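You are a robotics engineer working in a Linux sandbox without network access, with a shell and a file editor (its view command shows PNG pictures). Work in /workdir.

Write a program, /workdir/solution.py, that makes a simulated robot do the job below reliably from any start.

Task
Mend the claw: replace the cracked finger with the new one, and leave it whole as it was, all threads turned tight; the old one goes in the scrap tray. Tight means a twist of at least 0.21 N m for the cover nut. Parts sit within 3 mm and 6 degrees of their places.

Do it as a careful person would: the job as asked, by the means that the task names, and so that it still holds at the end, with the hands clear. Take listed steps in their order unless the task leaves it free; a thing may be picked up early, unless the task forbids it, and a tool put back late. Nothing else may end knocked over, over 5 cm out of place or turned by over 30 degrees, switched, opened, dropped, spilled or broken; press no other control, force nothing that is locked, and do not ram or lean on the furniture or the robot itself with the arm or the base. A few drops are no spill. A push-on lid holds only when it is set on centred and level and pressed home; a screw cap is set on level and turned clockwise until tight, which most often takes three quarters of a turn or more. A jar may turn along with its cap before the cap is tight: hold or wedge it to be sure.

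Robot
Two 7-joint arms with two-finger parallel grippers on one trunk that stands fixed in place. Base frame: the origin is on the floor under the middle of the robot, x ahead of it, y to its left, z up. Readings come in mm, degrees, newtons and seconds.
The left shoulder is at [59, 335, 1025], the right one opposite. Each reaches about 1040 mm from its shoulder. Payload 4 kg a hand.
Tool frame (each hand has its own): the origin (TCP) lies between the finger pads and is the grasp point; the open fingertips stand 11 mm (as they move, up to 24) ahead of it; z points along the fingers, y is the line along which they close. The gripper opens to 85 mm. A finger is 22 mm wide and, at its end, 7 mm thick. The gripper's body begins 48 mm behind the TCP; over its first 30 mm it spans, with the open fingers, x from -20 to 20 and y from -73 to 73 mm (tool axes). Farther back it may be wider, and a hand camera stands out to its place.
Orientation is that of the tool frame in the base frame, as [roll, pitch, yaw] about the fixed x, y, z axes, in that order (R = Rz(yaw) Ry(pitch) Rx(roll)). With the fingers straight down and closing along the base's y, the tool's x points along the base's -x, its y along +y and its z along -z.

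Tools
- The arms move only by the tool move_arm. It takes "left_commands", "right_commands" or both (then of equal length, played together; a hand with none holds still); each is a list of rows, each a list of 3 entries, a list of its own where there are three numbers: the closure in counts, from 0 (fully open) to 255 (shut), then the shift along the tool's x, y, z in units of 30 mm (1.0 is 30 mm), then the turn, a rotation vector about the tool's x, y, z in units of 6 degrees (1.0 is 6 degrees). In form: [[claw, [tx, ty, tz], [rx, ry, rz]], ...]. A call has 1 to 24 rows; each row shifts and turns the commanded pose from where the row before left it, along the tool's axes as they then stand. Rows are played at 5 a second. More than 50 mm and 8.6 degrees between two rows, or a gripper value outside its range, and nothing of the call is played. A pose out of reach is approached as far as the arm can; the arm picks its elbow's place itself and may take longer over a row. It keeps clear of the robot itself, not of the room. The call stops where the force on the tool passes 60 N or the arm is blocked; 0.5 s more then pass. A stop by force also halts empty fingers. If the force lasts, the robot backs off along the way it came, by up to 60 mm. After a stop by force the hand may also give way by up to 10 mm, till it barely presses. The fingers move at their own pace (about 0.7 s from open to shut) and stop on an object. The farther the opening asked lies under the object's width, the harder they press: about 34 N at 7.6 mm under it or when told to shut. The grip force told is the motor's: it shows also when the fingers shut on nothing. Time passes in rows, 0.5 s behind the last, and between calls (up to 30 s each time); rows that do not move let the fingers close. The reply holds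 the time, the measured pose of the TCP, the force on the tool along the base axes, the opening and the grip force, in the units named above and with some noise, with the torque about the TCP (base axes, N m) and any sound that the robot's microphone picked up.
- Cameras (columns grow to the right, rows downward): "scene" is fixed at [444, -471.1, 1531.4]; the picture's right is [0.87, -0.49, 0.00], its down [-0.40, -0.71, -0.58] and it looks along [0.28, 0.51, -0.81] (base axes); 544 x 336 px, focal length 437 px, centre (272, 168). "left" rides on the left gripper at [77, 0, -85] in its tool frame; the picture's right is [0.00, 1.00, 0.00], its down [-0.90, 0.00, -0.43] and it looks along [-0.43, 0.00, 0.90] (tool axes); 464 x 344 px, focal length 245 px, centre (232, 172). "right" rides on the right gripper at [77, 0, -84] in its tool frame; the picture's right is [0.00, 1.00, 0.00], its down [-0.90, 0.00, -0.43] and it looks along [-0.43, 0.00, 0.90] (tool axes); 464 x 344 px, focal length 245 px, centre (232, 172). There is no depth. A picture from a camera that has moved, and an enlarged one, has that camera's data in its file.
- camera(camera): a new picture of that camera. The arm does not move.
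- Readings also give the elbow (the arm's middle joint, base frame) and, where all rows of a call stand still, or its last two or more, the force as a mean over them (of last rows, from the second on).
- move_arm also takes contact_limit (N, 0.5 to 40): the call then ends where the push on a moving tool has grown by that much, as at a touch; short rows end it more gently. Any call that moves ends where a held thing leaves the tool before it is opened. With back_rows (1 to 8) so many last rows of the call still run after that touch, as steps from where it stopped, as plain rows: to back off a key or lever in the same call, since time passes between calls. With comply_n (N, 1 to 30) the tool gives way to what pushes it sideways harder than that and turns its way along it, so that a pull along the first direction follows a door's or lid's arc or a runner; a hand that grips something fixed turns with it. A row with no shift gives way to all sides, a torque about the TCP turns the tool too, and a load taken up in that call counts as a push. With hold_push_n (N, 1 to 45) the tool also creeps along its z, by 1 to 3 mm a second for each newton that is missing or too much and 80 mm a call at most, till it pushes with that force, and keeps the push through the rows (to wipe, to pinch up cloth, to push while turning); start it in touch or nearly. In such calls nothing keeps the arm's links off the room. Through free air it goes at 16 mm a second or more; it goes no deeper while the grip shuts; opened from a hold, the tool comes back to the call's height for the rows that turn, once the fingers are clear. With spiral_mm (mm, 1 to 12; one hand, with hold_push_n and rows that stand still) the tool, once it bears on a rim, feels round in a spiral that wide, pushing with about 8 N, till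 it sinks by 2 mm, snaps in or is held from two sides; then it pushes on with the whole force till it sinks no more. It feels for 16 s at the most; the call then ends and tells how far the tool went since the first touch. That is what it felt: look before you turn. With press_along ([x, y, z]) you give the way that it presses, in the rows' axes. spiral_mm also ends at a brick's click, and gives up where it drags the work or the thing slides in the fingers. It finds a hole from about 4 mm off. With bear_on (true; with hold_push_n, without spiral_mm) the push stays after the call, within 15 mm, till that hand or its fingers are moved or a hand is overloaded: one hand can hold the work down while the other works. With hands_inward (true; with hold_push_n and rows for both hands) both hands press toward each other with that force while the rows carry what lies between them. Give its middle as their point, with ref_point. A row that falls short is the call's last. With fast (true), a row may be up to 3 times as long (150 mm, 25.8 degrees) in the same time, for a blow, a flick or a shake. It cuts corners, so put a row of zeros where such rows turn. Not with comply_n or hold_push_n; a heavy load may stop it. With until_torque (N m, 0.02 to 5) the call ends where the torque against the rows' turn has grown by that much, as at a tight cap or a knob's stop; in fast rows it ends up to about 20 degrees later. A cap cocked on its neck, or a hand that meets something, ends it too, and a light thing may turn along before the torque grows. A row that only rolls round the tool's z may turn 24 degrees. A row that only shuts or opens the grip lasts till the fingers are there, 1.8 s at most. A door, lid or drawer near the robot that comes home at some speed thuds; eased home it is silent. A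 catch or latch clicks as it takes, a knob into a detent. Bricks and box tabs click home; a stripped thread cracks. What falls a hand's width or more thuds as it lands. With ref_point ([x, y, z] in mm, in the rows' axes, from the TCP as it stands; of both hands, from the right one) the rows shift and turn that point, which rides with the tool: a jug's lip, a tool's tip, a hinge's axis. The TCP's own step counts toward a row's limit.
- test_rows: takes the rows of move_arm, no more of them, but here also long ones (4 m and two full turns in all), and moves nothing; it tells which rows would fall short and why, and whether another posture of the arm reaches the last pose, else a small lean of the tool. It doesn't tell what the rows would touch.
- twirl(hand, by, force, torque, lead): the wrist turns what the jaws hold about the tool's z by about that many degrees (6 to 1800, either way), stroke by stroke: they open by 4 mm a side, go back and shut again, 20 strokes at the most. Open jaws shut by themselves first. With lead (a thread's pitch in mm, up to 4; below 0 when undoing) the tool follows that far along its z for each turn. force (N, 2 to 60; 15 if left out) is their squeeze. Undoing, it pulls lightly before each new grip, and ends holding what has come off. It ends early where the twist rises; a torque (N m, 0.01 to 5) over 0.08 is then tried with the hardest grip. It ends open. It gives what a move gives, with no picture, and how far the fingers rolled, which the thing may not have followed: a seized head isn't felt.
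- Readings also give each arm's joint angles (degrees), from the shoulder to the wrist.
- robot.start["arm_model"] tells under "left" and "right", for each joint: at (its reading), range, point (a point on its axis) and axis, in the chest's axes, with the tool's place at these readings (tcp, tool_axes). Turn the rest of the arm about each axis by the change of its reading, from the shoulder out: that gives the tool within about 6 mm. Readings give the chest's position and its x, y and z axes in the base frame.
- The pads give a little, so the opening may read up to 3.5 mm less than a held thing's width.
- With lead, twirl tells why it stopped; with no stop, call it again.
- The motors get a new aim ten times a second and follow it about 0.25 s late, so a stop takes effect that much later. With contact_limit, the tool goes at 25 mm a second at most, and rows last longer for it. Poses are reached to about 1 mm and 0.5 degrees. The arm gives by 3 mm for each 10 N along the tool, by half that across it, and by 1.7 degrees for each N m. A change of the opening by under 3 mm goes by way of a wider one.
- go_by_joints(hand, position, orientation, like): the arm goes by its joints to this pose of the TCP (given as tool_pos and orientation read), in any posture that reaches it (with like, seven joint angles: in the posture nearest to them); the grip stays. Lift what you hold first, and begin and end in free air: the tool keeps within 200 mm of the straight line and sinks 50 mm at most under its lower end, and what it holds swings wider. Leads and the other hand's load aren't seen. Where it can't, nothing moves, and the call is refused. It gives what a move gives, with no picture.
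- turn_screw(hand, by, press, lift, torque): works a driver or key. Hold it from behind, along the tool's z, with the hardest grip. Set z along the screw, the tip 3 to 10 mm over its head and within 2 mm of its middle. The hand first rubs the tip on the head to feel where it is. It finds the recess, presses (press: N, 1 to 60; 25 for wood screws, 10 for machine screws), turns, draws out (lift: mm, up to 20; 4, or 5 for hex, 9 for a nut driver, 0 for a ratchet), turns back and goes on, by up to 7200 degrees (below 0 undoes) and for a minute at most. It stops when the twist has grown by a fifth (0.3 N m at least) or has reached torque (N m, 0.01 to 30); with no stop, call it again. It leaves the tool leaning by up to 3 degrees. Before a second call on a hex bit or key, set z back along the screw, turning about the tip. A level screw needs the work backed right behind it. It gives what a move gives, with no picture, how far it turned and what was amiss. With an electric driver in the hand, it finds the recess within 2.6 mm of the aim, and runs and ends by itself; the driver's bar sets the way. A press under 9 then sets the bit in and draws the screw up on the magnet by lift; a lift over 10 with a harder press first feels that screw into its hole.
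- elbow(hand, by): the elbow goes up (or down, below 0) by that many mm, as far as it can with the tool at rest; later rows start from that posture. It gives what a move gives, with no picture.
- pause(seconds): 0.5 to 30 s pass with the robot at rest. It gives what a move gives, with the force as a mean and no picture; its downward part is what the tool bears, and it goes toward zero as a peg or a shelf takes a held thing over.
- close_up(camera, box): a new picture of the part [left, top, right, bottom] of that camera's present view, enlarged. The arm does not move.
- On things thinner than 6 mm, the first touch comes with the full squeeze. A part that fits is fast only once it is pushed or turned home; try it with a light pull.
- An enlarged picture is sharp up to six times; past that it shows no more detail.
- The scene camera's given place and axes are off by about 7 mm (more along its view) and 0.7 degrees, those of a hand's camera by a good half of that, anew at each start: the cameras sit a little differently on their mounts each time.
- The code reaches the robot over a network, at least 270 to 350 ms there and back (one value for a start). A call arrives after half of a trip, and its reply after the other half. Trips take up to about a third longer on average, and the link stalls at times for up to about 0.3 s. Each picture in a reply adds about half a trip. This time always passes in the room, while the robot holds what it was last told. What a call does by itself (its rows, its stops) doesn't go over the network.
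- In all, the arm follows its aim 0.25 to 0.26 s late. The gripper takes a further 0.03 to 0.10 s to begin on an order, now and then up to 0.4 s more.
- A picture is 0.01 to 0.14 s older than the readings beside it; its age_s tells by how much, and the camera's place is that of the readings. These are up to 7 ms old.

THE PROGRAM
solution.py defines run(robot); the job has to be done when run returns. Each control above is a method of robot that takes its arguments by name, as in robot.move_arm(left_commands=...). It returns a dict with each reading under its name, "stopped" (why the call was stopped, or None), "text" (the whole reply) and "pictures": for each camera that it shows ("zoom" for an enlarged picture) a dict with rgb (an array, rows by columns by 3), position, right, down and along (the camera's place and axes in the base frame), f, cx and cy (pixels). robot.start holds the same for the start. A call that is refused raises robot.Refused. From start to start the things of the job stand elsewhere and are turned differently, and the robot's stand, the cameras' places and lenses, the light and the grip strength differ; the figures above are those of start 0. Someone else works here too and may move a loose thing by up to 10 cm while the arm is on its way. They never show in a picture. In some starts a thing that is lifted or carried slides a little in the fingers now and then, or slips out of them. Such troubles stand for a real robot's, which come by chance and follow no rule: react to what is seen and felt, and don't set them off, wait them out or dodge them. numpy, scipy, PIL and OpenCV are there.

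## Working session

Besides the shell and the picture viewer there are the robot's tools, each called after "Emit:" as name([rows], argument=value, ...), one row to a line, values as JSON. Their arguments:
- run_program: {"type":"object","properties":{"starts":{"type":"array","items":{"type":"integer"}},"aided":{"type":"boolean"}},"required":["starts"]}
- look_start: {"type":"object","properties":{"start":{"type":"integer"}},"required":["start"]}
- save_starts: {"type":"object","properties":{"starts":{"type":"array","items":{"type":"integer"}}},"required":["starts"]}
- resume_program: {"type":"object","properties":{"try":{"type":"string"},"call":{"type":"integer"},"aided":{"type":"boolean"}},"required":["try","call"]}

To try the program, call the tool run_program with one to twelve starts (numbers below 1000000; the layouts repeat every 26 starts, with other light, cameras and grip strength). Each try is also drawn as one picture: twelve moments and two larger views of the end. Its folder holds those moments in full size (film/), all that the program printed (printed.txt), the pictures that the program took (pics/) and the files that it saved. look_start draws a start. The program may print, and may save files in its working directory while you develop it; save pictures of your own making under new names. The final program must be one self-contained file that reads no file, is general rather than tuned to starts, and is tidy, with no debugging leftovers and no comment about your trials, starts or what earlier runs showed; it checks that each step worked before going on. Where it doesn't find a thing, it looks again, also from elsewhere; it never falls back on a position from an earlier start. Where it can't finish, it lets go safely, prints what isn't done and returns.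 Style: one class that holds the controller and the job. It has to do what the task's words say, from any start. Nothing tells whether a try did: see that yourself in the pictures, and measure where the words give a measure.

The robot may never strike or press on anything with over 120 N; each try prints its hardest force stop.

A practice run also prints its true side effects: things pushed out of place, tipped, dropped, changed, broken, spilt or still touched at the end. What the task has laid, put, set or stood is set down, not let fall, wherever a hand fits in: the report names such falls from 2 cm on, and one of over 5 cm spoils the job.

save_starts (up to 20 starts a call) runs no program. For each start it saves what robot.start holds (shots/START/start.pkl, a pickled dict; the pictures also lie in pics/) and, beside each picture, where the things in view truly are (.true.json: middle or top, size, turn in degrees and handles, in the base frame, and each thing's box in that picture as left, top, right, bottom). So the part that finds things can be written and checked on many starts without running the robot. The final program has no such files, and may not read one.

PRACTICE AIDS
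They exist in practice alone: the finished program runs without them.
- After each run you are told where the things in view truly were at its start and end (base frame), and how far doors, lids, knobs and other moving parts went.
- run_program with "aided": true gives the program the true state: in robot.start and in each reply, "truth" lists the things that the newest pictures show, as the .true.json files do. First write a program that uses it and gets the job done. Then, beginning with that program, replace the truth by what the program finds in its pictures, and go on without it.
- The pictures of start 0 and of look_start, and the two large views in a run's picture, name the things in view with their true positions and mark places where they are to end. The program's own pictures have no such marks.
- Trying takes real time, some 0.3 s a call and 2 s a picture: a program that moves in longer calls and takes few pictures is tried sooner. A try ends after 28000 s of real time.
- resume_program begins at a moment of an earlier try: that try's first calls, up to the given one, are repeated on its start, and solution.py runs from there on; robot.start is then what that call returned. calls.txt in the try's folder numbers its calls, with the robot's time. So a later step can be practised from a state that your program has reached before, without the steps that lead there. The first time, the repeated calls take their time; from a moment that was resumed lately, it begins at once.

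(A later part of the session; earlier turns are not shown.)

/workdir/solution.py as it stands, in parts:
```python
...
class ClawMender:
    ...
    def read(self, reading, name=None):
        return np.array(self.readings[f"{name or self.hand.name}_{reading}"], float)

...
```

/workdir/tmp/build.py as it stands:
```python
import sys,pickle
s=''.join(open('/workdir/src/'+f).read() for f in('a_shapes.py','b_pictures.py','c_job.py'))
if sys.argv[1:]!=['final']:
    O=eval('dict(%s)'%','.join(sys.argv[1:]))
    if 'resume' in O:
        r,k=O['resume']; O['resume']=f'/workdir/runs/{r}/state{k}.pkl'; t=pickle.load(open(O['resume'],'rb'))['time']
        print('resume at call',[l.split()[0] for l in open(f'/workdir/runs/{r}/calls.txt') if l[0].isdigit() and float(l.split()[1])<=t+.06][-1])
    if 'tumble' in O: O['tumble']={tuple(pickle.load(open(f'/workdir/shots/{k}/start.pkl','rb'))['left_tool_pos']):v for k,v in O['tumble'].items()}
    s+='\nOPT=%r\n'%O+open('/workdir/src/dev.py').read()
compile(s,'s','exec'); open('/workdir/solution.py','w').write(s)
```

```bash
cd /workdir && sed -n 520,1030p src/c_job.py
```

```text
        point, axis, width = part.pinches[0]
        yaw = bearing((self.hand.claw if part.round else pose)[:3, :3] @ axis)
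        grips = [downward(*moved(pose, point), yaw + turn) for turn in (90, -90)]
        return raised(min(grips, key=lambda tool: abs(self.wrist_turn(tool))), tip_depth(width) - 5)

    @staticmethod
    def squaring(part, hold, pinch):
        """The turn, in the tool's axes, that the shutting jaws give a part."""
        axis = hold[1, :3] * (1, 1, 0) if part.round and not pinch.axis[2] else np.array(pinch.axis)
        axis = unit(hold[:3, :3] @ axis)
        turn = np.cross(axis * np.sign(axis[1]), (0, 1, 0))
        return unit(turn) * np.degrees(np.arcsin(min(norm(turn), 1)))

    def possible_grips(self, part):
        """Tool poses that would take the part as it lies, each with its pinch and its drawback."""
        pose = self.hand.claw @ part.pose
        if not part.round:
            axes = [(pinch, pose[:3, :3] @ pinch.axis) for pinch in part.pinches]
            ways = [(pinch, bearing(axis) + turn) for pinch, axis in axes for turn in (90, -90)
                    if abs(axis[2]) < 0.8]
        elif tilt_of(pose) < 20:
            ways = [(part.pinches[0], yaw) for yaw in range(0, 360, 15)]
        else:
            ways = [(part.pinches[quarter % 2], bearing(pose[:3, 2]) + 90 * quarter + turn)
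                    for quarter in range(4) for turn in (0, 15, -15, 30, -30)]
        for (pinch, yaw), pitch, roll in product(ways, (0, -12, -25, 12, 25, 40, 55), (0, 12, -12, 24, -24)):
            tool = downward(*moved(pose, pinch.point), yaw) @ pose_of(ry=pitch) @ pose_of(rx=roll)
            hold = inv(tool) @ pose
            askew = np.sin(np.radians(norm(self.squaring(part, hold, pinch))))
            cost = (0.3 * abs(pitch) + 0.3 * abs(roll) + 60 * askew + self.release_lean(part, hold)[1]
                    + 0.02 * abs(self.wrist_turn(tool)) + norm(np.subtract(pinch.point, part.handle))
                    + 25 * (len(part.ends) == 1 and hold[0, 0] < 0))
            for depth in (5, 2, -1):
                reach_in = depth + askew * pinch.width / 2 - tip_depth(pinch.width)
                yield tool @ pose_of(z=reach_in), pinch, cost + 0.5 * (5 - depth) ** 2

    def choose_grip(self, part):
        """The best tool pose and pinch for taking the part, clear of everything around it."""
        claw = self.hand.claw
        if self.on_post(part):
            return self.fitting_grip(part, claw @ part.pose), part.pinches[0]
        matter = cKDTree(np.vstack([moved(pose, body.bulk[::3]) for body, pose in self.others(None)]))
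        strange = ~self.bare & (relief(self.others(None)) == 0)
        clouds = {pinch.width: np.vstack([gripper_cloud(pinch.width + 12), pad_cloud(pinch.width + 6)])
                  for pinch in part.pinches}
        best, least = None, 800
        for tool, pinch, cost in sorted(self.possible_grips(part), key=lambda grip: grip[2]):
            if cost > least:
                break
            points = moved(inv(claw) @ tool, clouds[pinch.width])
            points = points[points[:, 2] < 150]
            gaps = matter.query(points, distance_upper_bound=10)[0]
            cost += (5 * (gaps < 2.2).sum() + 0.03 * (gaps < 10).sum() + 40 * max(0, 1.5 - points[:, 2].min())
                     + 10 * strange[cells_of(points)].mean()
                     + 40 * sum(norm(step_of(inv(tool) @ tried)) < 15 for tried in self.tried_grips))
            if cost < least and self.can_reach(tool):
                best, least = (tool, pinch), cost
        if best is None:
            part.sure = False
            raise RuntimeError(f"the fingers cannot get at the {part.name}")
        return best

    def choose_place(self, part):
        """A tool pose that stands the held part on a bare piece of the table, within reach of
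        the hand that is to fit it."""
        claw, hand = self.hand.claw, self.hand
        heights = relief(self.others(part))
        room = ndimage.distance_transform_edt(self.bare & (heights == 0)) * MAP_PITCH
        around = widened(heights, 12)
        lean = self.release_lean(part, self.hold)[0]
        load = moved(self.hold, part.body.points[::8])
        cloud = np.vstack([load, gripper_cloud(self.pinch.width + 14)[::3]])
        spots = MAP[::5, ::5][room[::5, ::5] > 15]
        spots = spots[self.spare_over(spots, hand) > 5]
        places, here = moved(claw, spots), moved(part.pose, part.handle)
        spare = np.minimum(self.spare_over(spots, hand), self.spare_over(spots, part.owner))
        burden = (0.1 * norm((spots - here)[:, :2], axis=1) + 0.25 * np.maximum(90 - spare, 0)
                  + 80 * (spare < 8) + 0.3 * np.maximum(np.abs(spots[:, 0] + 20) - 60, 0))
        outward = np.array([bearing(place - part.owner.shoulder) for place in places])
        options = []
        for turn in range(-135, 136, 15):
            tool = downward(0, 0, 0, self.azimuth(claw[:3, 3]) + turn) @ pose_of(ry=lean)
            tool = raised(tool, -lowest(part.body, tool @ self.hold))
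            points = moved(tool, cloud) @ claw[:3, :3]
            cells = cells_of(spots[:, None] + points)
            clear = room[cells][:, points[:, 2] < 40].min(1)
            crowding = np.sqrt((around[cells] > points[:, 2] + 1).sum(1))
            costs = (burden - 2 * np.minimum(clear, 35) + 25 * np.maximum(12 - clear, 0) + 60 * crowding
                     + 0.05 * abs(turn - self.wrist_turn(hand.aim)) + 0.005 * abs(lean * turn))
            if part is self.new:
                costs += 100 * (np.abs(wrap(bearing((tool @ self.hold)[:3, 0]) - outward)) > 135)
            options += [(costs[i], pose_of(*places[i]) @ tool) for i in np.argsort(costs)[:30:6]]
        for _, tool in sorted(options, key=lambda option: option[0]):
            if self.can_reach(tool):
                return tool
        raise RuntimeError(f"there is no room to put the {part.name} down")

    def place_in_tray(self, finger):
        """A tool pose that lays the held finger along the tray's floor."""
        tool = downward(0, 0, 0) @ pose_of(ry=self.release_lean(finger, self.hold)[0])
        pose = tool @ self.hold
        tool = pose_of(*-moved(pose, finger.body.middle)[:2], TRAY_FLOOR - lowest(finger.body, pose)) @ tool
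        options = []
        for x, y, turn in product(range(-45, 46, 15), (-15, 0, 15), (0, 180)):
            place = self.hand.claw @ self.tray.pose @ pose_of(x, y, rz=turn) @ tool
            options.append((np.hypot(x, y) + 10 * max(0, 10 - self.spare_reach(self.cruising(place)))
                            + abs(self.wrist_turn(place)), place))
        return min(options, key=lambda option: option[0])[1]

    # ------------------------------------------------------------ handling

    def seize(self, part, pinch):
        """Shuts the jaws and checks by their opening that they hold the part."""
        self.jaws(0)
        if abs(self.read("gripper_width") - pinch.width) > 3.5:
            part.sure = False
            raise RuntimeError(f"the fingers missed the {part.name}")
        hold = inv(self.tool()) @ self.hand.claw @ part.pose
        self.hold = turned(hold, *self.squaring(part, hold, pinch), about=moved(hold, pinch.point))
        self.held, self.pinch = part, pinch

    def reach_for(self, part, grip, pinch):
        """Comes down beside or over the part and then in along the fingers."""
        ready = grip @ pose_of(z=-25)
        self.travel(ready, pinch.width + 12)
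        way = self.path(self.hand.aim, ready, 5) + self.path(ready, grip, 5)[1:]
        self.play(steps_along(way), contact_limit=TOUCH)
        if norm((self.tool() - grip)[:3, 3]) > 5.5:
            part.sure = False
            raise RuntimeError(f"something is in the way of the {part.name}")

    def pick(self, part, any_hand=True):
        """Takes the part up. Tells whether its own hand holds it squarely, as fitting requires."""
        if not part.sure:
            self.hunt(part)
        if self.on_post(part):
            part.pose = upright(part.pose)
        point, level = moved(part.pose, part.handle), part.pose[2, 2] > 0.9999
        self.use(self.hand_for(point, part.owner) if any_hand else part.owner)
        if part is not self.old:
            part.owner = self.hand_for(moved(part.seat, part.handle), self.hand)
        if level:
            self.hover(moved(self.hand.claw, point), 75, yaw_of(self.choose_grip(part)[0]))
            if not self.confirm(part):
                raise RuntimeError(f"the {part.name} is not where it was")
        elif norm(point[:2]) < 150:
            for finger in filter(self.on_post, (self.blue, self.new)):
                self.swing_of(finger)
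        grip, pinch = self.choose_grip(part)
        self.tried_grips.append(grip)
        self.reach_for(part, grip, pinch)
        self.seize(part, pinch)
        square = level and tilt_of(grip) < 1 and pinch is part.pinches[0] and self.confirm(part)
        if square:
            self.hold = inv(self.tool()) @ self.hand.claw @ part.pose
        part.sure = square
        self.lift(part)
        self.tried_grips.clear()
        return square and self.hand is part.owner and (part is not self.new or self.hold[0, 0] > 0)

    def lift(self, part):
        """Lifts the held part off its post or the table, drawing it out from under the claw."""
        mounted = self.on_post(part)
        for _ in range(4):
            start = self.hand.aim
            if self.feel_to(raised(start, part.entry + 6 if mounted else 45), limit=12 if mounted else 6) < 4:
                return
            away = heading(bearing(moved(part.pose, part.body.middle))) * (0 if mounted else 20)
            self.move(raised(start, 2), 5, contact_limit=12)
            self.move(pose_of(*self.hand.claw[:3, :3] @ away) @ self.hand.aim, 5, contact_limit=12)
        self.let_go()
        part.sure = False
        raise RuntimeError(f"the {part.name} is stuck")

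    def touch_down(self):
        """Lowers the hand. Tells whether it met something before its fingers passed the table's level."""
        table = self.hand.claw[2, 3]
        touched = self.move(at_height(self.hand.aim, table + 8), 5, contact_limit=TOUCH)
        return touched and self.tool()[2, 3] > table + 14

    def set_down(self, part, place, floor=0.0):
        """Lowers the held part until it bears on what is under it, and lets it go."""
        self.travel(place)
        if not self.touch_down():
            raise RuntimeError(f"nothing bears the {part.name} there")
        if self.tool()[2, 3] > place[2, 3] + 12:
            raise RuntimeError(f"the place for the {part.name} is not free")
        self.let_go()
        part.sure = part.sure and part.pose[2, 2] > 0.999 and abs(part.pose[2, 3] - floor) < 5
        if part.sure:
            part.pose = at_height(upright(part.pose), floor)
        self.rise()

    def park(self):
        """Stands the held part on the table, the right way up if it can."""
        part = self.held
        central = norm(np.subtract(self.pinch.point, part.handle)) < 25
        end_is_free = part is self.cover or (part is self.new and self.hold[0, 0] > 0)
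        if self.hold[2, 2] > -0.3 and central and end_is_free:
            self.turn_over(part)
        place = self.choose_place(part)
        try:
            self.set_down(part, place)
        finally:
            if self.held:
                self.bare &= ~map_round(moved(inv(self.hand.claw), place[:3, 3]), 40)

    def turn_over(self, part):
        """The other hand takes the held part by its end and rolls it upright for a new grip."""
        hand, claw = self.hand, self.hand.claw
        helper, = (other for other in self.hands if other is not hand)
        spot = min((moved(claw, (-60, y, 140)) for y in (-150, 150)),
                   key=lambda spot: abs(norm(spot - helper.shoulder) - 800))
        outward = bearing(spot - helper.shoulder)
        self.travel(downward(*spot, outward) @ pose_of(ry=self.release_lean(part, self.hold)[0]))
        end = min(moved(claw @ part.pose, part.ends), key=lambda end: norm(end - helper.shoulder))
        level = downward(*end, outward) @ pose_of(ry=90) @ pose_of(z=-12)
        roll = -bearing(level[:3, :3].T @ (claw @ part.pose)[:3, 2])
        grip, aside = level @ pose_of(rz=np.copysign(90, roll) - roll), level @ pose_of(40, 0, -70, ry=-5)
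        try:
            with self.working_with(helper):
                helper.closure = counts(50)
                self.unwind_to(aside)
                self.sweep_to(grip @ pose_of(z=-70))
                self.move(grip, 5, contact_limit=TOUCH)
                self.jaws(0)
                if not self.is_at(grip) or self.read("gripper_width") < 2:
                    raise RuntimeError(f"the other hand missed the {part.name}")
            self.let_go()
            self.move(raised(hand.aim, 65), 15)
            with self.working_with(helper):
                self.sweep([pose_of(rz=angle) for angle in np.linspace(0, roll, 13)])
            part.pose = upright(inv(claw) @ grip @ pose_of(rz=roll) @ inv(grip) @ claw @ part.pose)
            self.move(raised(self.fitting_grip(part, claw @ part.pose), 55))
            self.confirm(part)
            self.jaws(40)
            self.feel_to(self.fitting_grip(part, claw @ part.pose))
            self.seize(part, part.pinches[0])
        finally:
            part.sure = False
            with self.working_with(helper):
                self.jaws(50)
                self.move(helper.aim @ pose_of(z=-70), 15)
                self.sweep_to(aside)
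                self.unwind_to(helper.home)

    def slide_on(self, part):
        """Lowers the held part over its post, feeling for the hole and for the teeth if need be."""
        seat = self.hand.claw @ part.seat
        goal = seat @ inv(self.hold)
        if part.round:
            goal = turned(goal, rz=yaw_of(self.fitting_grip(part, seat)) - yaw_of(goal), about=seat[:3, 3])
        self.travel(goal)
        self.move(raised(goal, part.entry + 12))
        wiggles, spirals = [3, -6, 9], [3, 4, 6]
        while True:
            self.feel_to(at_height(self.hand.aim, goal[2, 3] - 4), 3)
            gap = self.tool()[2, 3] - goal[2, 3]
            if gap < THREAD_LENGTH + 3:
                break
            if gap > part.entry - 3 and spirals:
                self.play([np.zeros(6)] * 2, hold_push_n=TOUCH, spiral_mm=spirals.pop(0))
            elif gap <= part.entry - 3 and wiggles:
                eased = pose_of(*0.2 * self.read("contact_force")[:2], 1.5) @ self.tool()
                self.move(turned(eased, rz=wiggles.pop(0), about=seat[:3, 3]), contact_limit=15)
            else:
                raise RuntimeError(f"the {part.name} does not go on")
        if part.body is NUT and gap < THREAD_LENGTH - 5:
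            self.hold = self.hold @ FLIP
            self.rise()
            raise RuntimeError("the nut is upside down")

    def swing_of(self, finger):
        """How far a finger on its axle is turned from its place, as it is seen now or was last."""
        claw = self.hand.claw
        self.hover(moved(claw, (-60, 0, 0)), 125, bearing(claw[:3, 0]))
        view = self.look(moved(claw @ finger.seat, finger.body.middle), 75)
        poses = np.array([finger.seat @ pose_of(rz=angle) for angle in np.arange(-40, 40.1, 0.5)])
        scores = rate([view], finger.body, claw @ poses, 1.0)
        finger.sure = scores.max() > 0.12
        if finger.sure:
            finger.pose = poses[scores.argmax()]
        return bearing(finger.pose[:3, 0])

    def straighten(self, finger):
        """Turns a finger on its axle back to its place, should it have been pushed aside."""
        for _ in range(4):
            swing = self.swing_of(finger)
            if not finger.sure:
                raise RuntimeError(f"the {finger.name} is not on its axle")
            if abs(swing) < 2.5:
                return
            grip, pinch = self.choose_grip(finger)
            self.reach_for(finger, grip, pinch)
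            self.seize(finger, pinch)
            self.move(self.hand.claw @ finger.seat @ inv(self.hold), 3, contact_limit=15)
            self.let_go()
        raise RuntimeError(f"the {finger.name} does not turn to its place")

    def grip_nut(self, nut, lift, side):
        """Takes a nut that stands about lift mm above its seat, with the wrist at one end of its range."""
        nut.pose = raised(nut.seat, np.clip(lift, 0, THREAD_LENGTH))
        centre = self.fitting_grip(nut, self.hand.claw @ nut.pose)[:3, 3]
        grip = downward(*centre, self.azimuth(centre) + side * STROKE / 2)
        if norm((grip - self.hand.aim)[:3, 3]) > 10:
            self.reach_for(nut, grip, nut.pinches[0])
        else:
            self.roll(self.wrist_turn(self.hand.aim) - side * STROKE / 2)
            self.move(grip)
        self.seize(nut, nut.pinches[0])

    def comes_off(self):
        """Pulls lightly at the held part."""
        return self.feel_to(raised(self.hand.aim, 10), 3, 5) < 3

    def unscrew(self, nut):
        for lift in nut.pose[2, 3] - NUT_Z + RISE * np.arange(14):
            self.grip_nut(nut, lift, -1)
            self.roll(-STROKE, THREAD_PITCH)
            if lift > THREAD_LENGTH - 2.5 and self.comes_off():
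                return
            self.let_go()
        raise RuntimeError("the nut does not come off")

    def twist(self):
        """The mean twist with which the held nut resists being tightened."""
        readings = [self.read("torque")[2]]
        while len(readings) < 4 and np.mean(readings) > TIGHT - 0.05:
            self.call("pause", seconds=0.5)
            readings.append(self.read("torque")[2])
        return np.mean(readings)

    def screw_down(self, nut):
        for lift in THREAD_LENGTH - RISE * np.arange(16):
            self.grip_nut(nut, lift, 1)
            if self.roll(STROKE, THREAD_PITCH, until_torque=0.16):
                for _ in range(min(20, int((self.wrist_turn(self.hand.aim) + STROKE / 2) / 4))):
                    self.roll(4)
                    if self.twist() > TIGHT:
                        self.let_go()
                        return
            self.let_go()
        raise RuntimeError("the nut does not get tight")

    # ------------------------------------------------------------ the steps

    def survey(self):
        for self.hand in self.hands:
            self.roll(-self.hand.senses[-1] * self.read("joint angles")[-1] / 2)
            self.go_home()
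        claw = self.sighted = self.find_claw()
        points = [moved(claw, (*at, 0)) for at in ((0, 150), (0, -150))]
        for hand in self.hands:
            if any(hand is min(self.hands, key=lambda arm: norm(at - arm.shoulder)) for at in points):
                self.use(hand)
                hand.claw = claw
                self.measure_claw()
        self.hunt(self.tray)
        self.hunt(self.new)
        for part in self.things[:-1]:
            part.owner = self.nearest_hand(moved(part.seat, part.handle))
        for part in (self.cover, self.collar, self.new):
            part.owner = self.hand_for(moved(part.seat, part.handle), self.nearest_hand(self.new.pose[:3, 3]))
        self.old.owner = self.nearest_hand(self.tray.pose[:3, 3])

    def take_off(self, part):
        if not part.sure:
            self.hunt(part)
        if part.body is NUT and self.on_post(part):
            self.use(part.owner)
            self.unscrew(part)
        else:
            self.pick(part)
        self.park()

    def scrap(self, finger):
        self.pick(finger)
        if self.hand is not finger.owner:
            self.park()
            self.pick(finger, any_hand=False)
        self.travel(self.place_in_tray(finger))
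        if not self.confirm(self.tray):
            self.hunt(self.tray)
        self.set_down(finger, self.place_in_tray(finger), TRAY_FLOOR)
        if not self.seen_in_tray(finger):
            raise RuntimeError("the cracked finger is not in the tray")

    def seen_in_tray(self, finger):
        self.use(finger.owner)
        self.hover(moved(self.hand.claw @ finger.pose, finger.body.middle), 150, yaw_of(self.hand.aim))
        if not self.confirm(finger):
            self.hunt(self.tray)
            self.hunt(finger)
        points = moved(finger.pose, finger.body.points)
        return self.floor_under(finger, points).all() and points[:, 2].max() < 30

    def check_tray(self):
        if not self.seen_in_tray(self.old):
            self.scrap(self.old)

    def put_on(self, part):
        for number in range(5):
            if self.pick(part, any_hand=number < 2):
                self.slide_on(part)
                self.let_go()
                part.pose = raised(part.seat, THREAD_LENGTH if part.body is NUT else 0)
                return
            self.park()
        raise RuntimeError(f"the {part.name} cannot be taken squarely")

    def check_height(self, part):
        """Feels whether a nut or the cover's grip block stands as high as on the whole claw."""
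        part.sure = abs(self.height_at((*moved(part.seat, part.handle)[:2], TOP_Z)) - TOP_Z) < 2
        if not part.sure:
            raise RuntimeError(f"the {part.name} does not sit right")

    def fit_finger(self):
        """Puts the new finger on so that it meshes with the blue one as its mirror image."""
        if not self.new.sure:
            self.take_off(self.new)
        self.straighten(self.blue)
        self.put_on(self.new)
        self.straighten(self.new)
        if abs(self.swing_of(self.blue)) > 10:
            self.take_off(self.new)
            raise RuntimeError("the fingers mesh a tooth apart")
        self.straighten(self.blue)

    def fit_collar(self):
        self.put_on(self.collar)
        self.hover(moved(self.hand.claw @ self.collar.seat, self.collar.handle), 75, yaw_of(self.hand.aim))
        if not (self.confirm(self.collar) and self.on_post(self.collar)):
            self.collar.sure = False
            raise RuntimeError("the collar does not sit right")

    def fit_cover(self):
        self.put_on(self.cover)
        self.check_height(self.cover)

    def fit_nut(self, nut):
        if not nut.sure:
            self.hunt(nut)
        if self.on_post(nut):
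            self.take_off(nut)
        self.put_on(nut)
        self.screw_down(nut)
        nut.pose = nut.seat
        self.check_height(nut)

    def make_safe(self):
        """Stands a held part on the table, or else opens the jaws a little, and lifts the hand."""
        if self.held and (self.held is self.blue or self.on_post(self.held) and not self.comes_off()):
            self.let_go()
        if self.held:
            self.rise()
            self.park()
        elif self.hand.closure == counts(0):
            self.let_go()
        if self.hand.claw is not None:
            self.rise()

    def withdraw(self):
        """Clears the hands. A part that is still held is first lowered onto what is under it."""
        if self.held and self.touch_down():
            self.let_go()
        self.go_home()

    def attempt(self, step, *arguments, tries=8):
        """Does a step, and after a setback makes things safe and does it again."""
        for number in range(tries):
            try:
                if number:
                    self.make_safe()
                step(*arguments)
                return True
            except (RuntimeError, ValueError, self.robot.Refused) as setback:
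                print(f"Setback: {setback}.")
        return False

    def mend(self):
        first, second = self.nuts
        steps = [("find the claw, the tray and the new finger", self.survey),
                 ("take the first nut off", self.take_off, first),
                 ("take the second nut off", self.take_off, second),
                 ("take the cover off", self.take_off, self.cover),
                 ("take the collar off", self.take_off, self.collar),
                 ("put the cracked finger in the tray", self.scrap, self.old),
                 ("fit the new finger", self.fit_finger),
                 ("put the collar back", self.fit_collar),
                 ("put the cover back", self.fit_cover),
                 ("tighten the second nut", self.fit_nut, second),
                 ("tighten the first nut", self.fit_nut, first),
                 ("check the new finger", self.straighten, self.new),
                 ("check the blue finger", self.straighten, self.blue),
                 ("check the tray", self.check_tray)]
        while steps and self.attempt(*steps[0][1:]):
            del steps[0]
        self.attempt(self.make_safe, tries=3)
        self.attempt(self.withdraw, tries=2)
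        print("Not done: " + "; ".join(step[0] for step in steps) + "." if steps else "The claw is mended.")


def run(robot):
    ClawMender(robot).mend()
```

```bash
cd /workdir && python tmp/build.py final && awk 'length>110' solution.py && wc -l solution.py && python -c "import ast,sys;ast.parse(open('solution.py').read())" && grep -n "^class \|^def run" solution.py && grep -n "open(\|pickle\|import " solution.py
```

```text
1671 solution.py
689:class ClawMender:
1670:def run(robot):
7:from collections import namedtuple
8:from contextlib import contextmanager
9:from itertools import product
10:from types import SimpleNamespace
12:import cv2
13:import numpy as np
14:from numpy.linalg import inv, norm
15:from scipy import ndimage
16:from scipy.spatial import cKDTree
17:from scipy.spatial.transform import Rotation
```

Emit:
run_program(starts=[104,105,106,107,108,109,110,111,112,113,114,115], aided=false)

```text
start 104: the program ran to its end; ended at 897 s after 397 calls; force stops 0; side effects: none; picture: runs/033_start104/film.png
truly, at the start (base frame, mm): blue finger middle [622.0, -58.0, 772.0], turned -90.0 degrees; new finger middle [727.0, 103.0, 748.0], turned 123.0 degrees; brass collar middle [666.0, -60.0, 788.0], turned -90.0 degrees; claw cover middle [679.0, -40.0, 807.0], turned -90.0 degrees; cover nut middle [692.0, 16.0, 809.0], turned -90.0 degrees; cover nut middle [692.0, -96.0, 809.0], turned -90.0 degrees; cracked finger middle [624.0, -23.0, 772.0], turned -90.0 degrees; scrap top [679.0, -181.0, 744.0], turned -93.0 degrees; scrap tray middle [679.0, -181.0, 752.0], turned -93.0 degrees
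truly, at the end (base frame, mm): pinion middle [701.0, -20.0, 772.0], turned -74.0 degrees; blue finger middle [622.0, -58.0, 772.0], turned -90.0 degrees; new finger middle [624.0, -23.0, 772.0], turned -90.0 degrees; brass collar middle [666.0, -60.0, 788.0], turned -90.0 degrees; claw cover middle [679.0, -40.0, 807.0], turned -90.0 degrees; cover nut middle [692.0, 16.0, 809.0], turned -69.0 degrees; cover nut middle [692.0, -96.0, 809.0], turned -173.0 degrees; cracked finger middle [682.0, -181.0, 752.0], turned -97.0 degrees; scrap top [679.0, -181.0, 744.0], turned -93.0 degrees; scrap tray middle [679.0, -181.0, 752.0], turned -93.0 degrees; door middle [100.0, 522.0, 999.0], turned to 0.0 degrees (shut 0.0, open 100.0)
truly, parts that move: door turns from 0 (shut) to 100 (open) degrees: 0 at the start, 0 to 0 on the way, 0 at the end
The claw is mended.

start 105: the program ran to its end; ended at 834 s after 378 calls; force stops 0; side effects: none; picture: runs/033_start105/film.png
truly, at the start (base frame, mm): blue finger middle [587.0, 364.0, 772.0], turned -45.0 degrees; new finger middle [465.0, 427.0, 748.0], turned -53.0 degrees; brass collar middle [591.0, 421.0, 788.0], turned -45.0 degrees; claw cover middle [614.0, 416.0, 807.0], turned -45.0 degrees; cover nut middle [584.0, 465.0, 809.0], turned -45.0 degrees; cover nut middle [663.0, 386.0, 809.0], turned -45.0 degrees; cracked finger middle [563.0, 390.0, 772.0], turned -45.0 degrees; scrap top [783.0, 274.0, 744.0], turned -45.0 degrees; leaflet middle [674.0, 608.0, 873.0], turned -42.0 degrees; door lever middle [12.0, 609.0, 1021.0], turned to -0.0 degrees (shut 0.0, open 40.0)
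truly, at the end (base frame, mm): pinion middle [616.0, 446.0, 772.0], turned -30.0 degrees; blue finger middle [587.0, 364.0, 772.0], turned -45.0 degrees; new finger middle [563.0, 390.0, 772.0], turned -45.0 degrees; claw cover middle [615.0, 417.0, 807.0], turned -45.0 degrees; cover nut middle [584.0, 465.0, 809.0], turned -22.0 degrees; cover nut middle [663.0, 386.0, 809.0], turned -41.0 degrees; cracked finger middle [765.0, 276.0, 752.0], turned -47.0 degrees; scrap top [783.0, 275.0, 744.0], turned -45.0 degrees; door lever middle [12.0, 609.0, 1021.0], turned to -0.0 degrees (shut 0.0, open 40.0); leaflet middle [674.0, 608.0, 873.0], turned -42.0 degrees
truly, parts that move: door lever turns from 0 (shut) to 40 (open) degrees: -0 at the start, -0 to -0 on the way, -0 at the end
The claw is mended.

start 106: the program ran to its end; ended at 937 s after 404 calls; force stops 0; side effects: none; picture: runs/033_start106/film.png
truly, at the start (base frame, mm): blue finger middle [622.0, 42.0, 772.0], turned -90.0 degrees; new finger middle [576.0, -19.0, 748.0], turned 20.0 degrees; brass collar middle [666.0, 80.0, 788.0], turned -90.0 degrees; brass collar middle [666.0, 40.0, 788.0], turned -90.0 degrees; claw cover middle [679.0, 60.0, 807.0], turned -90.0 degrees; cover nut middle [692.0, 116.0, 809.0], turned -90.0 degrees; cover nut middle [692.0, 4.0, 809.0], turned -90.0 degrees; cracked finger middle [624.0, 77.0, 772.0], turned -90.0 degrees; scrap top [698.0, -160.0, 744.0], turned -90.0 degrees; door lever middle [389.0, 622.0, 1021.0], turned to -0.0 degrees (shut 0.0, open 40.0); scrap tray middle [698.0, -160.0, 752.0], turned -90.0 degrees
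truly, at the end (base frame, mm): pinion middle [701.0, 79.0, 772.0], turned -73.0 degrees; blue finger middle [622.0, 42.0, 772.0], turned -90.0 degrees; new finger middle [624.0, 77.0, 772.0], turned -91.0 degrees; brass collar middle [666.0, 40.0, 788.0], turned -90.0 degrees; claw cover middle [679.0, 59.0, 807.0], turned -90.0 degrees; cover nut middle [692.0, 116.0, 809.0], turned -98.0 degrees; cover nut middle [692.0, 4.0, 809.0], turned -82.0 degrees; cracked finger middle [698.0, -156.0, 752.0], turned -95.0 degrees; scrap top [698.0, -160.0, 744.0], turned -90.0 degrees
truly, parts that move: door lever turns from 0 (shut) to 40 (open) degrees: -0 at the start, -0 to -0 on the way, -0 at the end
The claw is mended.

start 107: the program ran to its end; ended at 1044 s after 445 calls; force stops 0; side effects: none; picture: runs/033_start107/film.png
truly, at the start (base frame, mm): blue finger middle [622.0, -58.0, 772.0], turned -90.0 degrees; new finger middle [646.0, 91.0, 748.0], turned -47.0 degrees; brass collar middle [666.0, -20.0, 788.0], turned -90.0 degrees; brass collar middle [666.0, -60.0, 788.0], turned -90.0 degrees; claw cover middle [679.0, -40.0, 807.0], turned -90.0 degrees; cover nut middle [692.0, 16.0, 809.0], turned -90.0 degrees; cover nut middle [692.0, -96.0, 809.0], turned -90.0 degrees; cracked finger middle [624.0, -23.0, 772.0], turned -90.0 degrees; scrap top [698.0, -260.0, 744.0], turned -90.0 degrees; door lever middle [389.0, 522.0, 1021.0], turned to -0.0 degrees (shut 0.0, open 40.0)
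truly, at the end (base frame, mm): pinion middle [701.0, -20.0, 772.0], turned -74.0 degrees; blue finger middle [622.0, -58.0, 772.0], turned -89.0 degrees; new finger middle [624.0, -21.0, 772.0], turned -92.0 degrees; brass collar middle [666.0, -20.0, 788.0], turned -170.0 degrees; brass collar middle [666.0, -60.0, 788.0], turned -89.0 degrees; claw cover middle [679.0, -40.0, 807.0], turned -90.0 degrees; cover nut middle [692.0, 16.0, 809.0], turned -76.0 degrees; cover nut middle [692.0, -96.0, 809.0], turned 176.0 degrees; cracked finger middle [695.0, -262.0, 752.0], turned -91.0 degrees; scrap top [698.0, -260.0, 744.0], turned -90.0 degrees; door lever middle [389.0, 522.0, 1021.0], turned to -0.0 degrees (shut 0.0, open 40.0); scrap tray middle [698.0, -260.0, 752.0], turned -90.0 degrees; door middle [100.0, 522.0, 999.0], turned to 0.0 degrees (shut 0.0, open 100.0)
truly, parts that move: door lever turns from 0 (shut) to 40 (open) degrees: -0 at the start, -0 to -0 on the way, -0 at the end; door turns from 0 (shut) to 100 (open) degrees: 0 at the start, 0 to 0 on the way, 0 at the end
Setback: the nut slipped out of the fingers.
Setback: the place for the cracked finger is not free.
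Setback: the place for the cracked finger is not free.
Setback: the place for the cracked finger is not free.
The claw is mended.

start 108: the program ran to its end; ended at 815 s after 369 calls; force stops 0; side effects: none; picture: runs/033_start108/film.png
truly, at the start (base frame, mm): pinion middle [580.0, 482.0, 772.0], turned -30.0 degrees; blue finger middle [551.0, 400.0, 772.0], turned -45.0 degrees; new finger middle [495.0, 669.0, 748.0], turned 154.0 degrees; brass collar middle [584.0, 429.0, 788.0], turned -45.0 degrees; claw cover middle [579.0, 452.0, 807.0], turned -45.0 degrees; cover nut middle [549.0, 501.0, 809.0], turned -45.0 degrees; cover nut middle [628.0, 422.0, 809.0], turned -45.0 degrees; cracked finger middle [528.0, 425.0, 772.0], turned -45.0 degrees; scrap top [697.0, 378.0, 744.0], turned 136.0 degrees; leaflet middle [786.0, 651.0, 873.0], turned -45.0 degrees; scrap tray middle [697.0, 378.0, 752.0], turned 136.0 degrees
truly, at the end (base frame, mm): pinion middle [580.0, 482.0, 772.0], turned -30.0 degrees; blue finger middle [551.0, 399.0, 772.0], turned -45.0 degrees; new finger middle [527.0, 426.0, 772.0], turned -45.0 degrees; claw cover middle [579.0, 452.0, 807.0], turned -45.0 degrees; cover nut middle [549.0, 501.0, 809.0], turned -35.0 degrees; cover nut middle [628.0, 422.0, 809.0], turned -31.0 degrees; cracked finger middle [697.0, 379.0, 752.0], turned -46.0 degrees; scrap top [697.0, 378.0, 744.0], turned 136.0 degrees; door lever middle [-24.0, 644.0, 1021.0], turned to -0.0 degrees (shut 0.0, open 40.0)
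truly, parts that move: door lever turns from 0 (shut) to 40 (open) degrees: -0 at the start, -0 to -0 on the way, -0 at the end
The claw is mended.

start 109: the program ran to its end; ended at 874 s after 386 calls; force stops 0; side effects: none; picture: runs/033_start109/film.png
truly, at the start (base frame, mm): blue finger middle [551.0, 329.0, 772.0], turned -45.0 degrees; new finger middle [351.0, 629.0, 748.0], turned 28.0 degrees; brass collar middle [556.0, 386.0, 788.0], turned -45.0 degrees; claw cover middle [579.0, 381.0, 807.0], turned -45.0 degrees; cover nut middle [549.0, 430.0, 809.0], turned -45.0 degrees; cover nut middle [628.0, 351.0, 809.0], turned -45.0 degrees; cracked finger middle [528.0, 355.0, 772.0], turned -45.0 degrees; scrap top [748.0, 239.0, 744.0], turned -45.0 degrees; door lever middle [-24.0, 573.0, 1021.0], turned to -0.0 degrees (shut 0.0, open 40.0)
truly, at the end (base frame, mm): pinion middle [581.0, 411.0, 772.0], turned -30.0 degrees; blue finger middle [551.0, 328.0, 772.0], turned -45.0 degrees; new finger middle [527.0, 355.0, 772.0], turned -45.0 degrees; brass collar middle [584.0, 358.0, 788.0], turned -45.0 degrees; claw cover middle [579.0, 381.0, 807.0], turned -45.0 degrees; cover nut middle [549.0, 430.0, 809.0], turned -28.0 degrees; cover nut middle [628.0, 351.0, 809.0], turned -23.0 degrees; cracked finger middle [748.0, 239.0, 752.0], turned -49.0 degrees; scrap top [748.0, 239.0, 744.0], turned -45.0 degrees; door lever middle [-24.0, 573.0, 1021.0], turned to -0.0 degrees (shut 0.0, open 40.0); leaflet middle [689.0, 625.0, 873.0], turned -44.0 degrees
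truly, parts that move: door lever turns from 0 (shut) to 40 (open) degrees: -0 at the start, -0 to -0 on the way, -0 at the end
Setback: the fingers missed the new finger.
The claw is mended.

start 110: the program ran to its end; ended at 932 s after 406 calls; force stops 0; side effects: none; picture: runs/033_start110/film.png
truly, at the start (base frame, mm): blue finger middle [622.0, -58.0, 772.0], turned -90.0 degrees; new finger middle [734.0, 123.0, 748.0], turned -154.0 degrees; brass collar middle [666.0, -20.0, 788.0], turned -90.0 degrees; claw cover middle [679.0, -40.0, 807.0], turned -90.0 degrees; cover nut middle [692.0, 16.0, 809.0], turned -90.0 degrees; cover nut middle [692.0, -96.0, 809.0], turned -90.0 degrees; cracked finger middle [624.0, -23.0, 772.0], turned -90.0 degrees; scrap top [698.0, -260.0, 744.0], turned -90.0 degrees; scrap tray middle [698.0, -260.0, 752.0], turned -90.0 degrees; purple t-shirt middle [662.0, -504.0, 764.0], its own corners (two of the hem, then the upper outer ends) [[594.0, -515.0, 741.0], [619.0, -512.0, 742.0], [695.0, -549.0, 741.0], [587.0, -395.0, 741.0]], the middle of its top edge [708.0, -454.0, 742.0], 20% lying open
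truly, at the end (base frame, mm): pinion middle [701.0, -20.0, 772.0], turned -76.0 degrees; blue finger middle [623.0, -58.0, 772.0], turned -91.0 degrees; new finger middle [624.0, -23.0, 772.0], turned -90.0 degrees; claw cover middle [679.0, -40.0, 807.0], turned -90.0 degrees; cover nut middle [692.0, 16.0, 809.0], turned -79.0 degrees; cover nut middle [692.0, -96.0, 809.0], turned 137.0 degrees; cracked finger middle [698.0, -259.0, 752.0], turned -91.0 degrees; scrap top [698.0, -260.0, 744.0], turned -90.0 degrees; door middle [100.0, 522.0, 999.0], turned to 0.0 degrees (shut 0.0, open 100.0); scrap tray middle [698.0, -260.0, 752.0], turned -90.0 degrees
truly, parts that move: door turns from 0 (shut) to 100 (open) degrees: 0 at the start, 0 to 0 on the way, 0 at the end
The claw is mended.

start 111: the program ran to its end; ended at 927 s after 399 calls; force stops 0; side effects: none; picture: runs/033_start111/film.png
truly, at the start (base frame, mm): blue finger middle [622.0, -58.0, 772.0], turned -90.0 degrees; new finger middle [677.0, 114.0, 748.0], turned 26.0 degrees; brass collar middle [666.0, -60.0, 788.0], turned -90.0 degrees; claw cover middle [679.0, -40.0, 807.0], turned -90.0 degrees; cover nut middle [692.0, 16.0, 809.0], turned -90.0 degrees; cover nut middle [692.0, -96.0, 809.0], turned -90.0 degrees; cracked finger middle [624.0, -23.0, 772.0], turned -90.0 degrees; scrap top [698.0, -260.0, 744.0], turned -90.0 degrees; scrap tray middle [698.0, -260.0, 752.0], turned -90.0 degrees; purple t-shirt middle [662.0, -504.0, 764.0], its own corners (two of the hem, then the upper outer ends) [[594.0, -515.0, 741.0], [619.0, -512.0, 742.0], [695.0, -549.0, 741.0], [587.0, -395.0, 741.0]], the middle of its top edge [708.0, -454.0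, 742.0], 20% lying open
truly, at the end (base frame, mm): pinion middle [701.0, -20.0, 772.0], turned -75.0 degrees; blue finger middle [622.0, -59.0, 772.0], turned -89.0 degrees; new finger middle [624.0, -22.0, 772.0], turned -90.0 degrees; brass collar middle [666.0, -21.0, 788.0], turned -167.0 degrees; brass collar middle [666.0, -60.0, 788.0], turned -89.0 degrees; claw cover middle [679.0, -40.0, 807.0], turned -90.0 degrees; cover nut middle [692.0, 16.0, 809.0], turned -81.0 degrees; cover nut middle [692.0, -96.0, 809.0], turned 164.0 degrees; cracked finger middle [705.0, -259.0, 752.0], turned -95.0 degrees; scrap top [698.0, -260.0, 744.0], turned -90.0 degrees; door lever middle [389.0, 522.0, 1021.0], turned to -0.0 degrees (shut 0.0, open 40.0); scrap tray middle [698.0, -260.0, 752.0], turned -90.0 degrees; door middle [100.0, 522.0, 999.0], turned to 0.0 degrees (shut 0.0, open 100.0); purple t-shirt middle [662.0, -504.0, 764.0], its own corners (two of the hem, then the upper outer ends) [[594.0, -515.0, 741.0], [619.0, -512.0, 742.0], [695.0, -549.0, 741.0], [587.0, -395.0, 741.0]], the middle of its top edge [708.0, -454.0, 742.0], 20% lying open
truly, parts that move: door turns from 0 (shut) to 100 (open) degrees: 0 at the start, 0 to 0 on the way, 0 at the end; door lever turns from 0 (shut) to 40 (open) degrees: -0 at the start, -0 to -0 on the way, -0 at the end
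The claw is mended.

start 112: the program ran to its end; ended at 556 s after 242 calls; force stops 0; side effects: none; picture: runs/033_start112/film.png
truly, at the start (base frame, mm): blue finger middle [622.0, -8.0, 772.0], turned -90.0 degrees; new finger middle [821.0, -21.0, 748.0], turned 37.0 degrees; brass collar middle [666.0, 30.0, 788.0], turned -90.0 degrees; brass collar middle [666.0, -10.0, 788.0], turned -90.0 degrees; claw cover middle [679.0, 10.0, 807.0], turned -90.0 degrees; cover nut middle [692.0, 66.0, 809.0], turned -90.0 degrees; cover nut middle [692.0, -46.0, 809.0], turned -90.0 degrees; cracked finger middle [624.0, 27.0, 772.0], turned -90.0 degrees; scrap top [698.0, -210.0, 744.0], turned -90.0 degrees; scrap tray middle [698.0, -210.0, 752.0], turned -90.0 degrees; door lever middle [389.0, 572.0, 1021.0], turned to -0.0 degrees (shut 0.0, open 40.0); purple t-shirt middle [662.0, -454.0, 764.0], its own corners (two of the hem, then the upper outer ends) [[594.0, -465.0, 741.0], [619.0, -462.0, 742.0], [695.0, -499.0, 741.0], [587.0, -345.0, 741.0]], the middle of its top edge [708.0, -404.0, 742.0], 20% lying open
truly, at the end (base frame, mm): pinion middle [701.0, 30.0, 772.0], turned -75.0 degrees; blue finger middle [622.0, -8.0, 772.0], turned -90.0 degrees; new finger middle [563.0, 113.0, 748.0], turned 30.0 degrees; brass collar middle [676.0, 191.0, 748.0], turned -119.0 degrees; brass collar middle [666.0, -10.0, 788.0], turned -90.0 degrees; claw cover middle [587.0, 212.0, 750.0], turned -103.0 degrees; cover nut middle [646.0, 141.0, 748.0], turned -72.0 degrees; cover nut middle [575.0, -93.0, 748.0], turned -152.0 degrees; cracked finger middle [698.0, -209.0, 752.0], turned -94.0 degrees; scrap top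 [698.0, -210.0, 744.0], turned -90.0 degrees; scrap tray middle [698.0, -210.0, 752.0], turned -90.0 degrees; door lever middle [389.0, 572.0, 1021.0], turned to -0.0 degrees (shut 0.0, open 40.0); leaflet middle [996.0, 78.0, 873.0], turned -89.0 degrees
truly, parts that move: door lever turns from 0 (shut) to 40 (open) degrees: -0 at the start, -0 to -0 on the way, -0 at the end
Setback: the arm did not get where it was sent.
Setback: it found no way there; nothing moved.
Setback: it found no way there; nothing moved.
Setback: it found no way there; nothing moved.
Setback: it found no way there; nothing moved.
Setback: it found no way there; nothing moved.
Setback: it found no way there; nothing moved.
Setback: it found no way there; nothing moved.
Not done: fit the new finger; put the collar back; put the cover back; tighten the second nut; tighten the first nut; check the new finger; check the blue finger; check the tray.

start 113: the program ran to its end; ended at 942 s after 409 calls; force stops 0; side effects: none; picture: runs/033_start113/film.png
truly, at the start (base frame, mm): blue finger middle [622.0, -8.0, 772.0], turned -90.0 degrees; new finger middle [634.0, 336.0, 748.0], turned 1.0 degrees; brass collar middle [666.0, 30.0, 788.0], turned -90.0 degrees; brass collar middle [666.0, -10.0, 788.0], turned -90.0 degrees; claw cover middle [679.0, 10.0, 807.0], turned -90.0 degrees; cover nut middle [692.0, 66.0, 809.0], turned -90.0 degrees; cover nut middle [692.0, -46.0, 809.0], turned -90.0 degrees; cracked finger middle [624.0, 27.0, 772.0], turned -90.0 degrees; scrap top [698.0, -210.0, 744.0], turned -90.0 degrees; scrap tray middle [698.0, -210.0, 752.0], turned -90.0 degrees; door lever middle [389.0, 572.0, 1021.0], turned to -0.0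 degrees (shut 0.0, open 40.0); purple t-shirt middle [662.0, -454.0, 764.0], its own corners (two of the hem, then the upper outer ends) [[594.0, -465.0, 741.0], [619.0, -462.0, 742.0], [695.0, -499.0, 741.0], [587.0, -345.0, 741.0]], the middle of its top edge [708.0, -404.0, 742.0], 20% lying open
truly, at the end (base frame, mm): pinion middle [701.0, 30.0, 772.0], turned -71.0 degrees; blue finger middle [622.0, -9.0, 772.0], turned -88.0 degrees; new finger middle [624.0, 28.0, 772.0], turned -91.0 degrees; brass collar middle [666.0, 30.0, 788.0], turned -163.0 degrees; brass collar middle [666.0, -11.0, 788.0], turned -88.0 degrees; claw cover middle [679.0, 10.0, 807.0], turned -90.0 degrees; cover nut middle [692.0, 66.0, 809.0], turned -73.0 degrees; cover nut middle [692.0, -46.0, 809.0], turned 167.0 degrees; cracked finger middle [697.0, -211.0, 752.0], turned -94.0 degrees; scrap top [698.0, -210.0, 744.0], turned -90.0 degrees; door lever middle [389.0, 572.0, 1021.0], turned to -0.0 degrees (shut 0.0, open 40.0); scrap tray middle [698.0, -210.0, 752.0], turned -90.0 degrees; door middle [100.0, 572.0, 999.0], turned to 0.0 degrees (shut 0.0, open 100.0); purple t-shirt middle [662.0, -454.0, 764.0], its own corners (two of the hem, then the upper outer ends) [[594.0, -465.0, 741.0], [619.0, -462.0, 742.0], [695.0, -499.0, 741.0], [587.0, -345.0, 741.0]], the middle of its top edge [708.0, -404.0, 742.0], 20% lying open
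truly, parts that move: door lever turns from 0 (shut) to 40 (open) degrees: -0 at the start, -0 to -0 on the way, -0 at the end; door turns from 0 (shut) to 100 (open) degrees: 0 at the start, 0 to 0 on the way, 0 at the end
The claw is mended.

start 114: the program ran to its end; ended at 918 s after 393 calls; force stops 0; side effects: none; picture: runs/033_start114/film.png
truly, at the start (base frame, mm): blue finger middle [587.0, 435.0, 772.0], turned -45.0 degrees; new finger middle [435.0, 620.0, 748.0], turned 91.0 degrees; brass collar middle [619.0, 464.0, 788.0], turned -45.0 degrees; claw cover middle [614.0, 487.0, 807.0], turned -45.0 degrees; cover nut middle [584.0, 536.0, 809.0], turned -45.0 degrees; cover nut middle [663.0, 457.0, 809.0], turned -45.0 degrees; cracked finger middle [563.0, 461.0, 772.0], turned -45.0 degrees; scrap top [783.0, 345.0, 744.0], turned -45.0 degrees
truly, at the end (base frame, mm): pinion middle [616.0, 517.0, 772.0], turned -30.0 degrees; blue finger middle [587.0, 434.0, 772.0], turned -44.0 degrees; new finger middle [563.0, 461.0, 772.0], turned -46.0 degrees; brass collar middle [620.0, 464.0, 788.0], turned -44.0 degrees; claw cover middle [615.0, 487.0, 807.0], turned -45.0 degrees; cover nut middle [584.0, 536.0, 809.0], turned -11.0 degrees; cover nut middle [663.0, 457.0, 809.0], turned -63.0 degrees; cracked finger middle [774.0, 356.0, 752.0], turned -48.0 degrees; scrap top [783.0, 345.0, 744.0], turned -45.0 degrees; door lever middle [12.0, 679.0, 1021.0], turned to -0.0 degrees (shut 0.0, open 40.0)
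truly, parts that move: door lever turns from 0 (shut) to 40 (open) degrees: -0 at the start, -0 to -0 on the way, -0 at the end
Setback: the new finger does not go on.
The claw is mended.

start 115: the program ran to its end; ended at 959 s after 423 calls; force stops 0; side effects: none; picture: runs/033_start115/film.png
truly, at the start (base frame, mm): pinion middle [446.0, -545.0, 772.0], turned -120.0 degrees; blue finger middle [364.0, -516.0, 772.0], turned -135.0 degrees; new finger middle [681.0, -358.0, 748.0], turned 145.0 degrees; claw cover middle [416.0, -544.0, 807.0], turned -135.0 degrees; cover nut middle [465.0, -513.0, 809.0], turned -135.0 degrees; cover nut middle [386.0, -593.0, 809.0], turned -135.0 degrees; cracked finger middle [390.0, -493.0, 772.0], turned -135.0 degrees; scrap top [274.0, -713.0, 744.0], turned -135.0 degrees; door lever middle [609.0, 59.0, 1021.0], turned to -0.0 degrees (shut 0.0, open 40.0); door middle [404.0, 263.0, 999.0], turned to 0.0 degrees (shut 0.0, open 100.0); leaflet middle [571.0, -801.0, 873.0], turned -141.0 degrees; scrap tray middle [274.0, -713.0, 752.0], turned -135.0 degrees
truly, at the end (base frame, mm): pinion middle [446.0, -545.0, 772.0], turned -118.0 degrees; blue finger middle [364.0, -516.0, 772.0], turned -135.0 degrees; new finger middle [390.0, -492.0, 772.0], turned -136.0 degrees; claw cover middle [417.0, -543.0, 807.0], turned -135.0 degrees; cover nut middle [465.0, -513.0, 809.0], turned -169.0 degrees; cover nut middle [386.0, -593.0, 809.0], turned -169.0 degrees; cracked finger middle [275.0, -712.0, 752.0], turned -138.0 degrees; scrap top [274.0, -713.0, 744.0], turned -135.0 degrees; door middle [404.0, 263.0, 999.0], turned to 0.0 degrees (shut 0.0, open 100.0);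 door lever middle [609.0, 59.0, 1021.0], turned to -0.0 degrees (shut 0.0, open 40.0); scrap tray middle [274.0, -713.0, 752.0], turned -135.0 degrees; leaflet middle [571.0, -801.0, 873.0], turned -141.0 degrees
truly, parts that move: door lever turns from 0 (shut) to 40 (open) degrees: -0 at the start, -0 to -0 on the way, -0 at the end; door turns from 0 (shut) to 100 (open) degrees: 0 at the start, 0 to 0 on the way, 0 at the end
Setback: the nut slipped out of the fingers.
Setback: the new finger slipped out of the fingers.
The claw is mended.
```

```bash
cd /workdir; ls runs/033_start112 runs/033_start112/film; tail -45 runs/033_start112/calls.txt | cut -c1-330
```

```text
runs/033_start112:
calls.txt
film
film.png
pics
printed.txt
solution.py

runs/033_start112/film:
00_0s.png
01_18s.png
02_46s.png
03_76s.png
04_115s.png
05_149s.png
06_191s.png
07_243s.png
08_304s.png
09_374s.png
10_462s.png
11_556s.png
191 476.1 s close_up
192 477.0 s test_rows
193 477.5 s test_rows
194 478.0 s test_rows
195 481.3 s move_arm
196 485.8 s move_arm
197 487.3 s move_arm
198 490.0 s move_arm
199 490.6 s test_rows
200 492.7 s move_arm
201 497.2 s move_arm
202 498.5 s move_arm
203 504.3 s move_arm
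204 505.6 s move_arm
205 508.2 s move_arm
206 512.4 s move_arm
207 513.5 s move_arm
208 514.7 s move_arm
209 515.8 s move_arm
210 517.5 s move_arm
211 518.6 s move_arm
212 519.6 s move_arm
213 525.3 s go_by_joints
214 526.4 s move_arm
215 527.4 s move_arm
216 528.9 s move_arm
217 530.6 s move_arm
218 531.6 s move_arm
219 533.1 s move_arm
220 534.6 s move_arm
221 535.7 s move_arm
222 536.8 s move_arm
223 538.3 s move_arm
224 539.4 s move_arm
225 541.0 s move_arm
226 542.7 s move_arm
227 543.8 s move_arm
228 545.2 s move_arm
229 546.9 s move_arm
230 547.9 s move_arm
231 549.4 s move_arm
232 551.3 s move_arm
233 552.4 s move_arm
234 553.9 s move_arm
235 555.9 s move_arm
```

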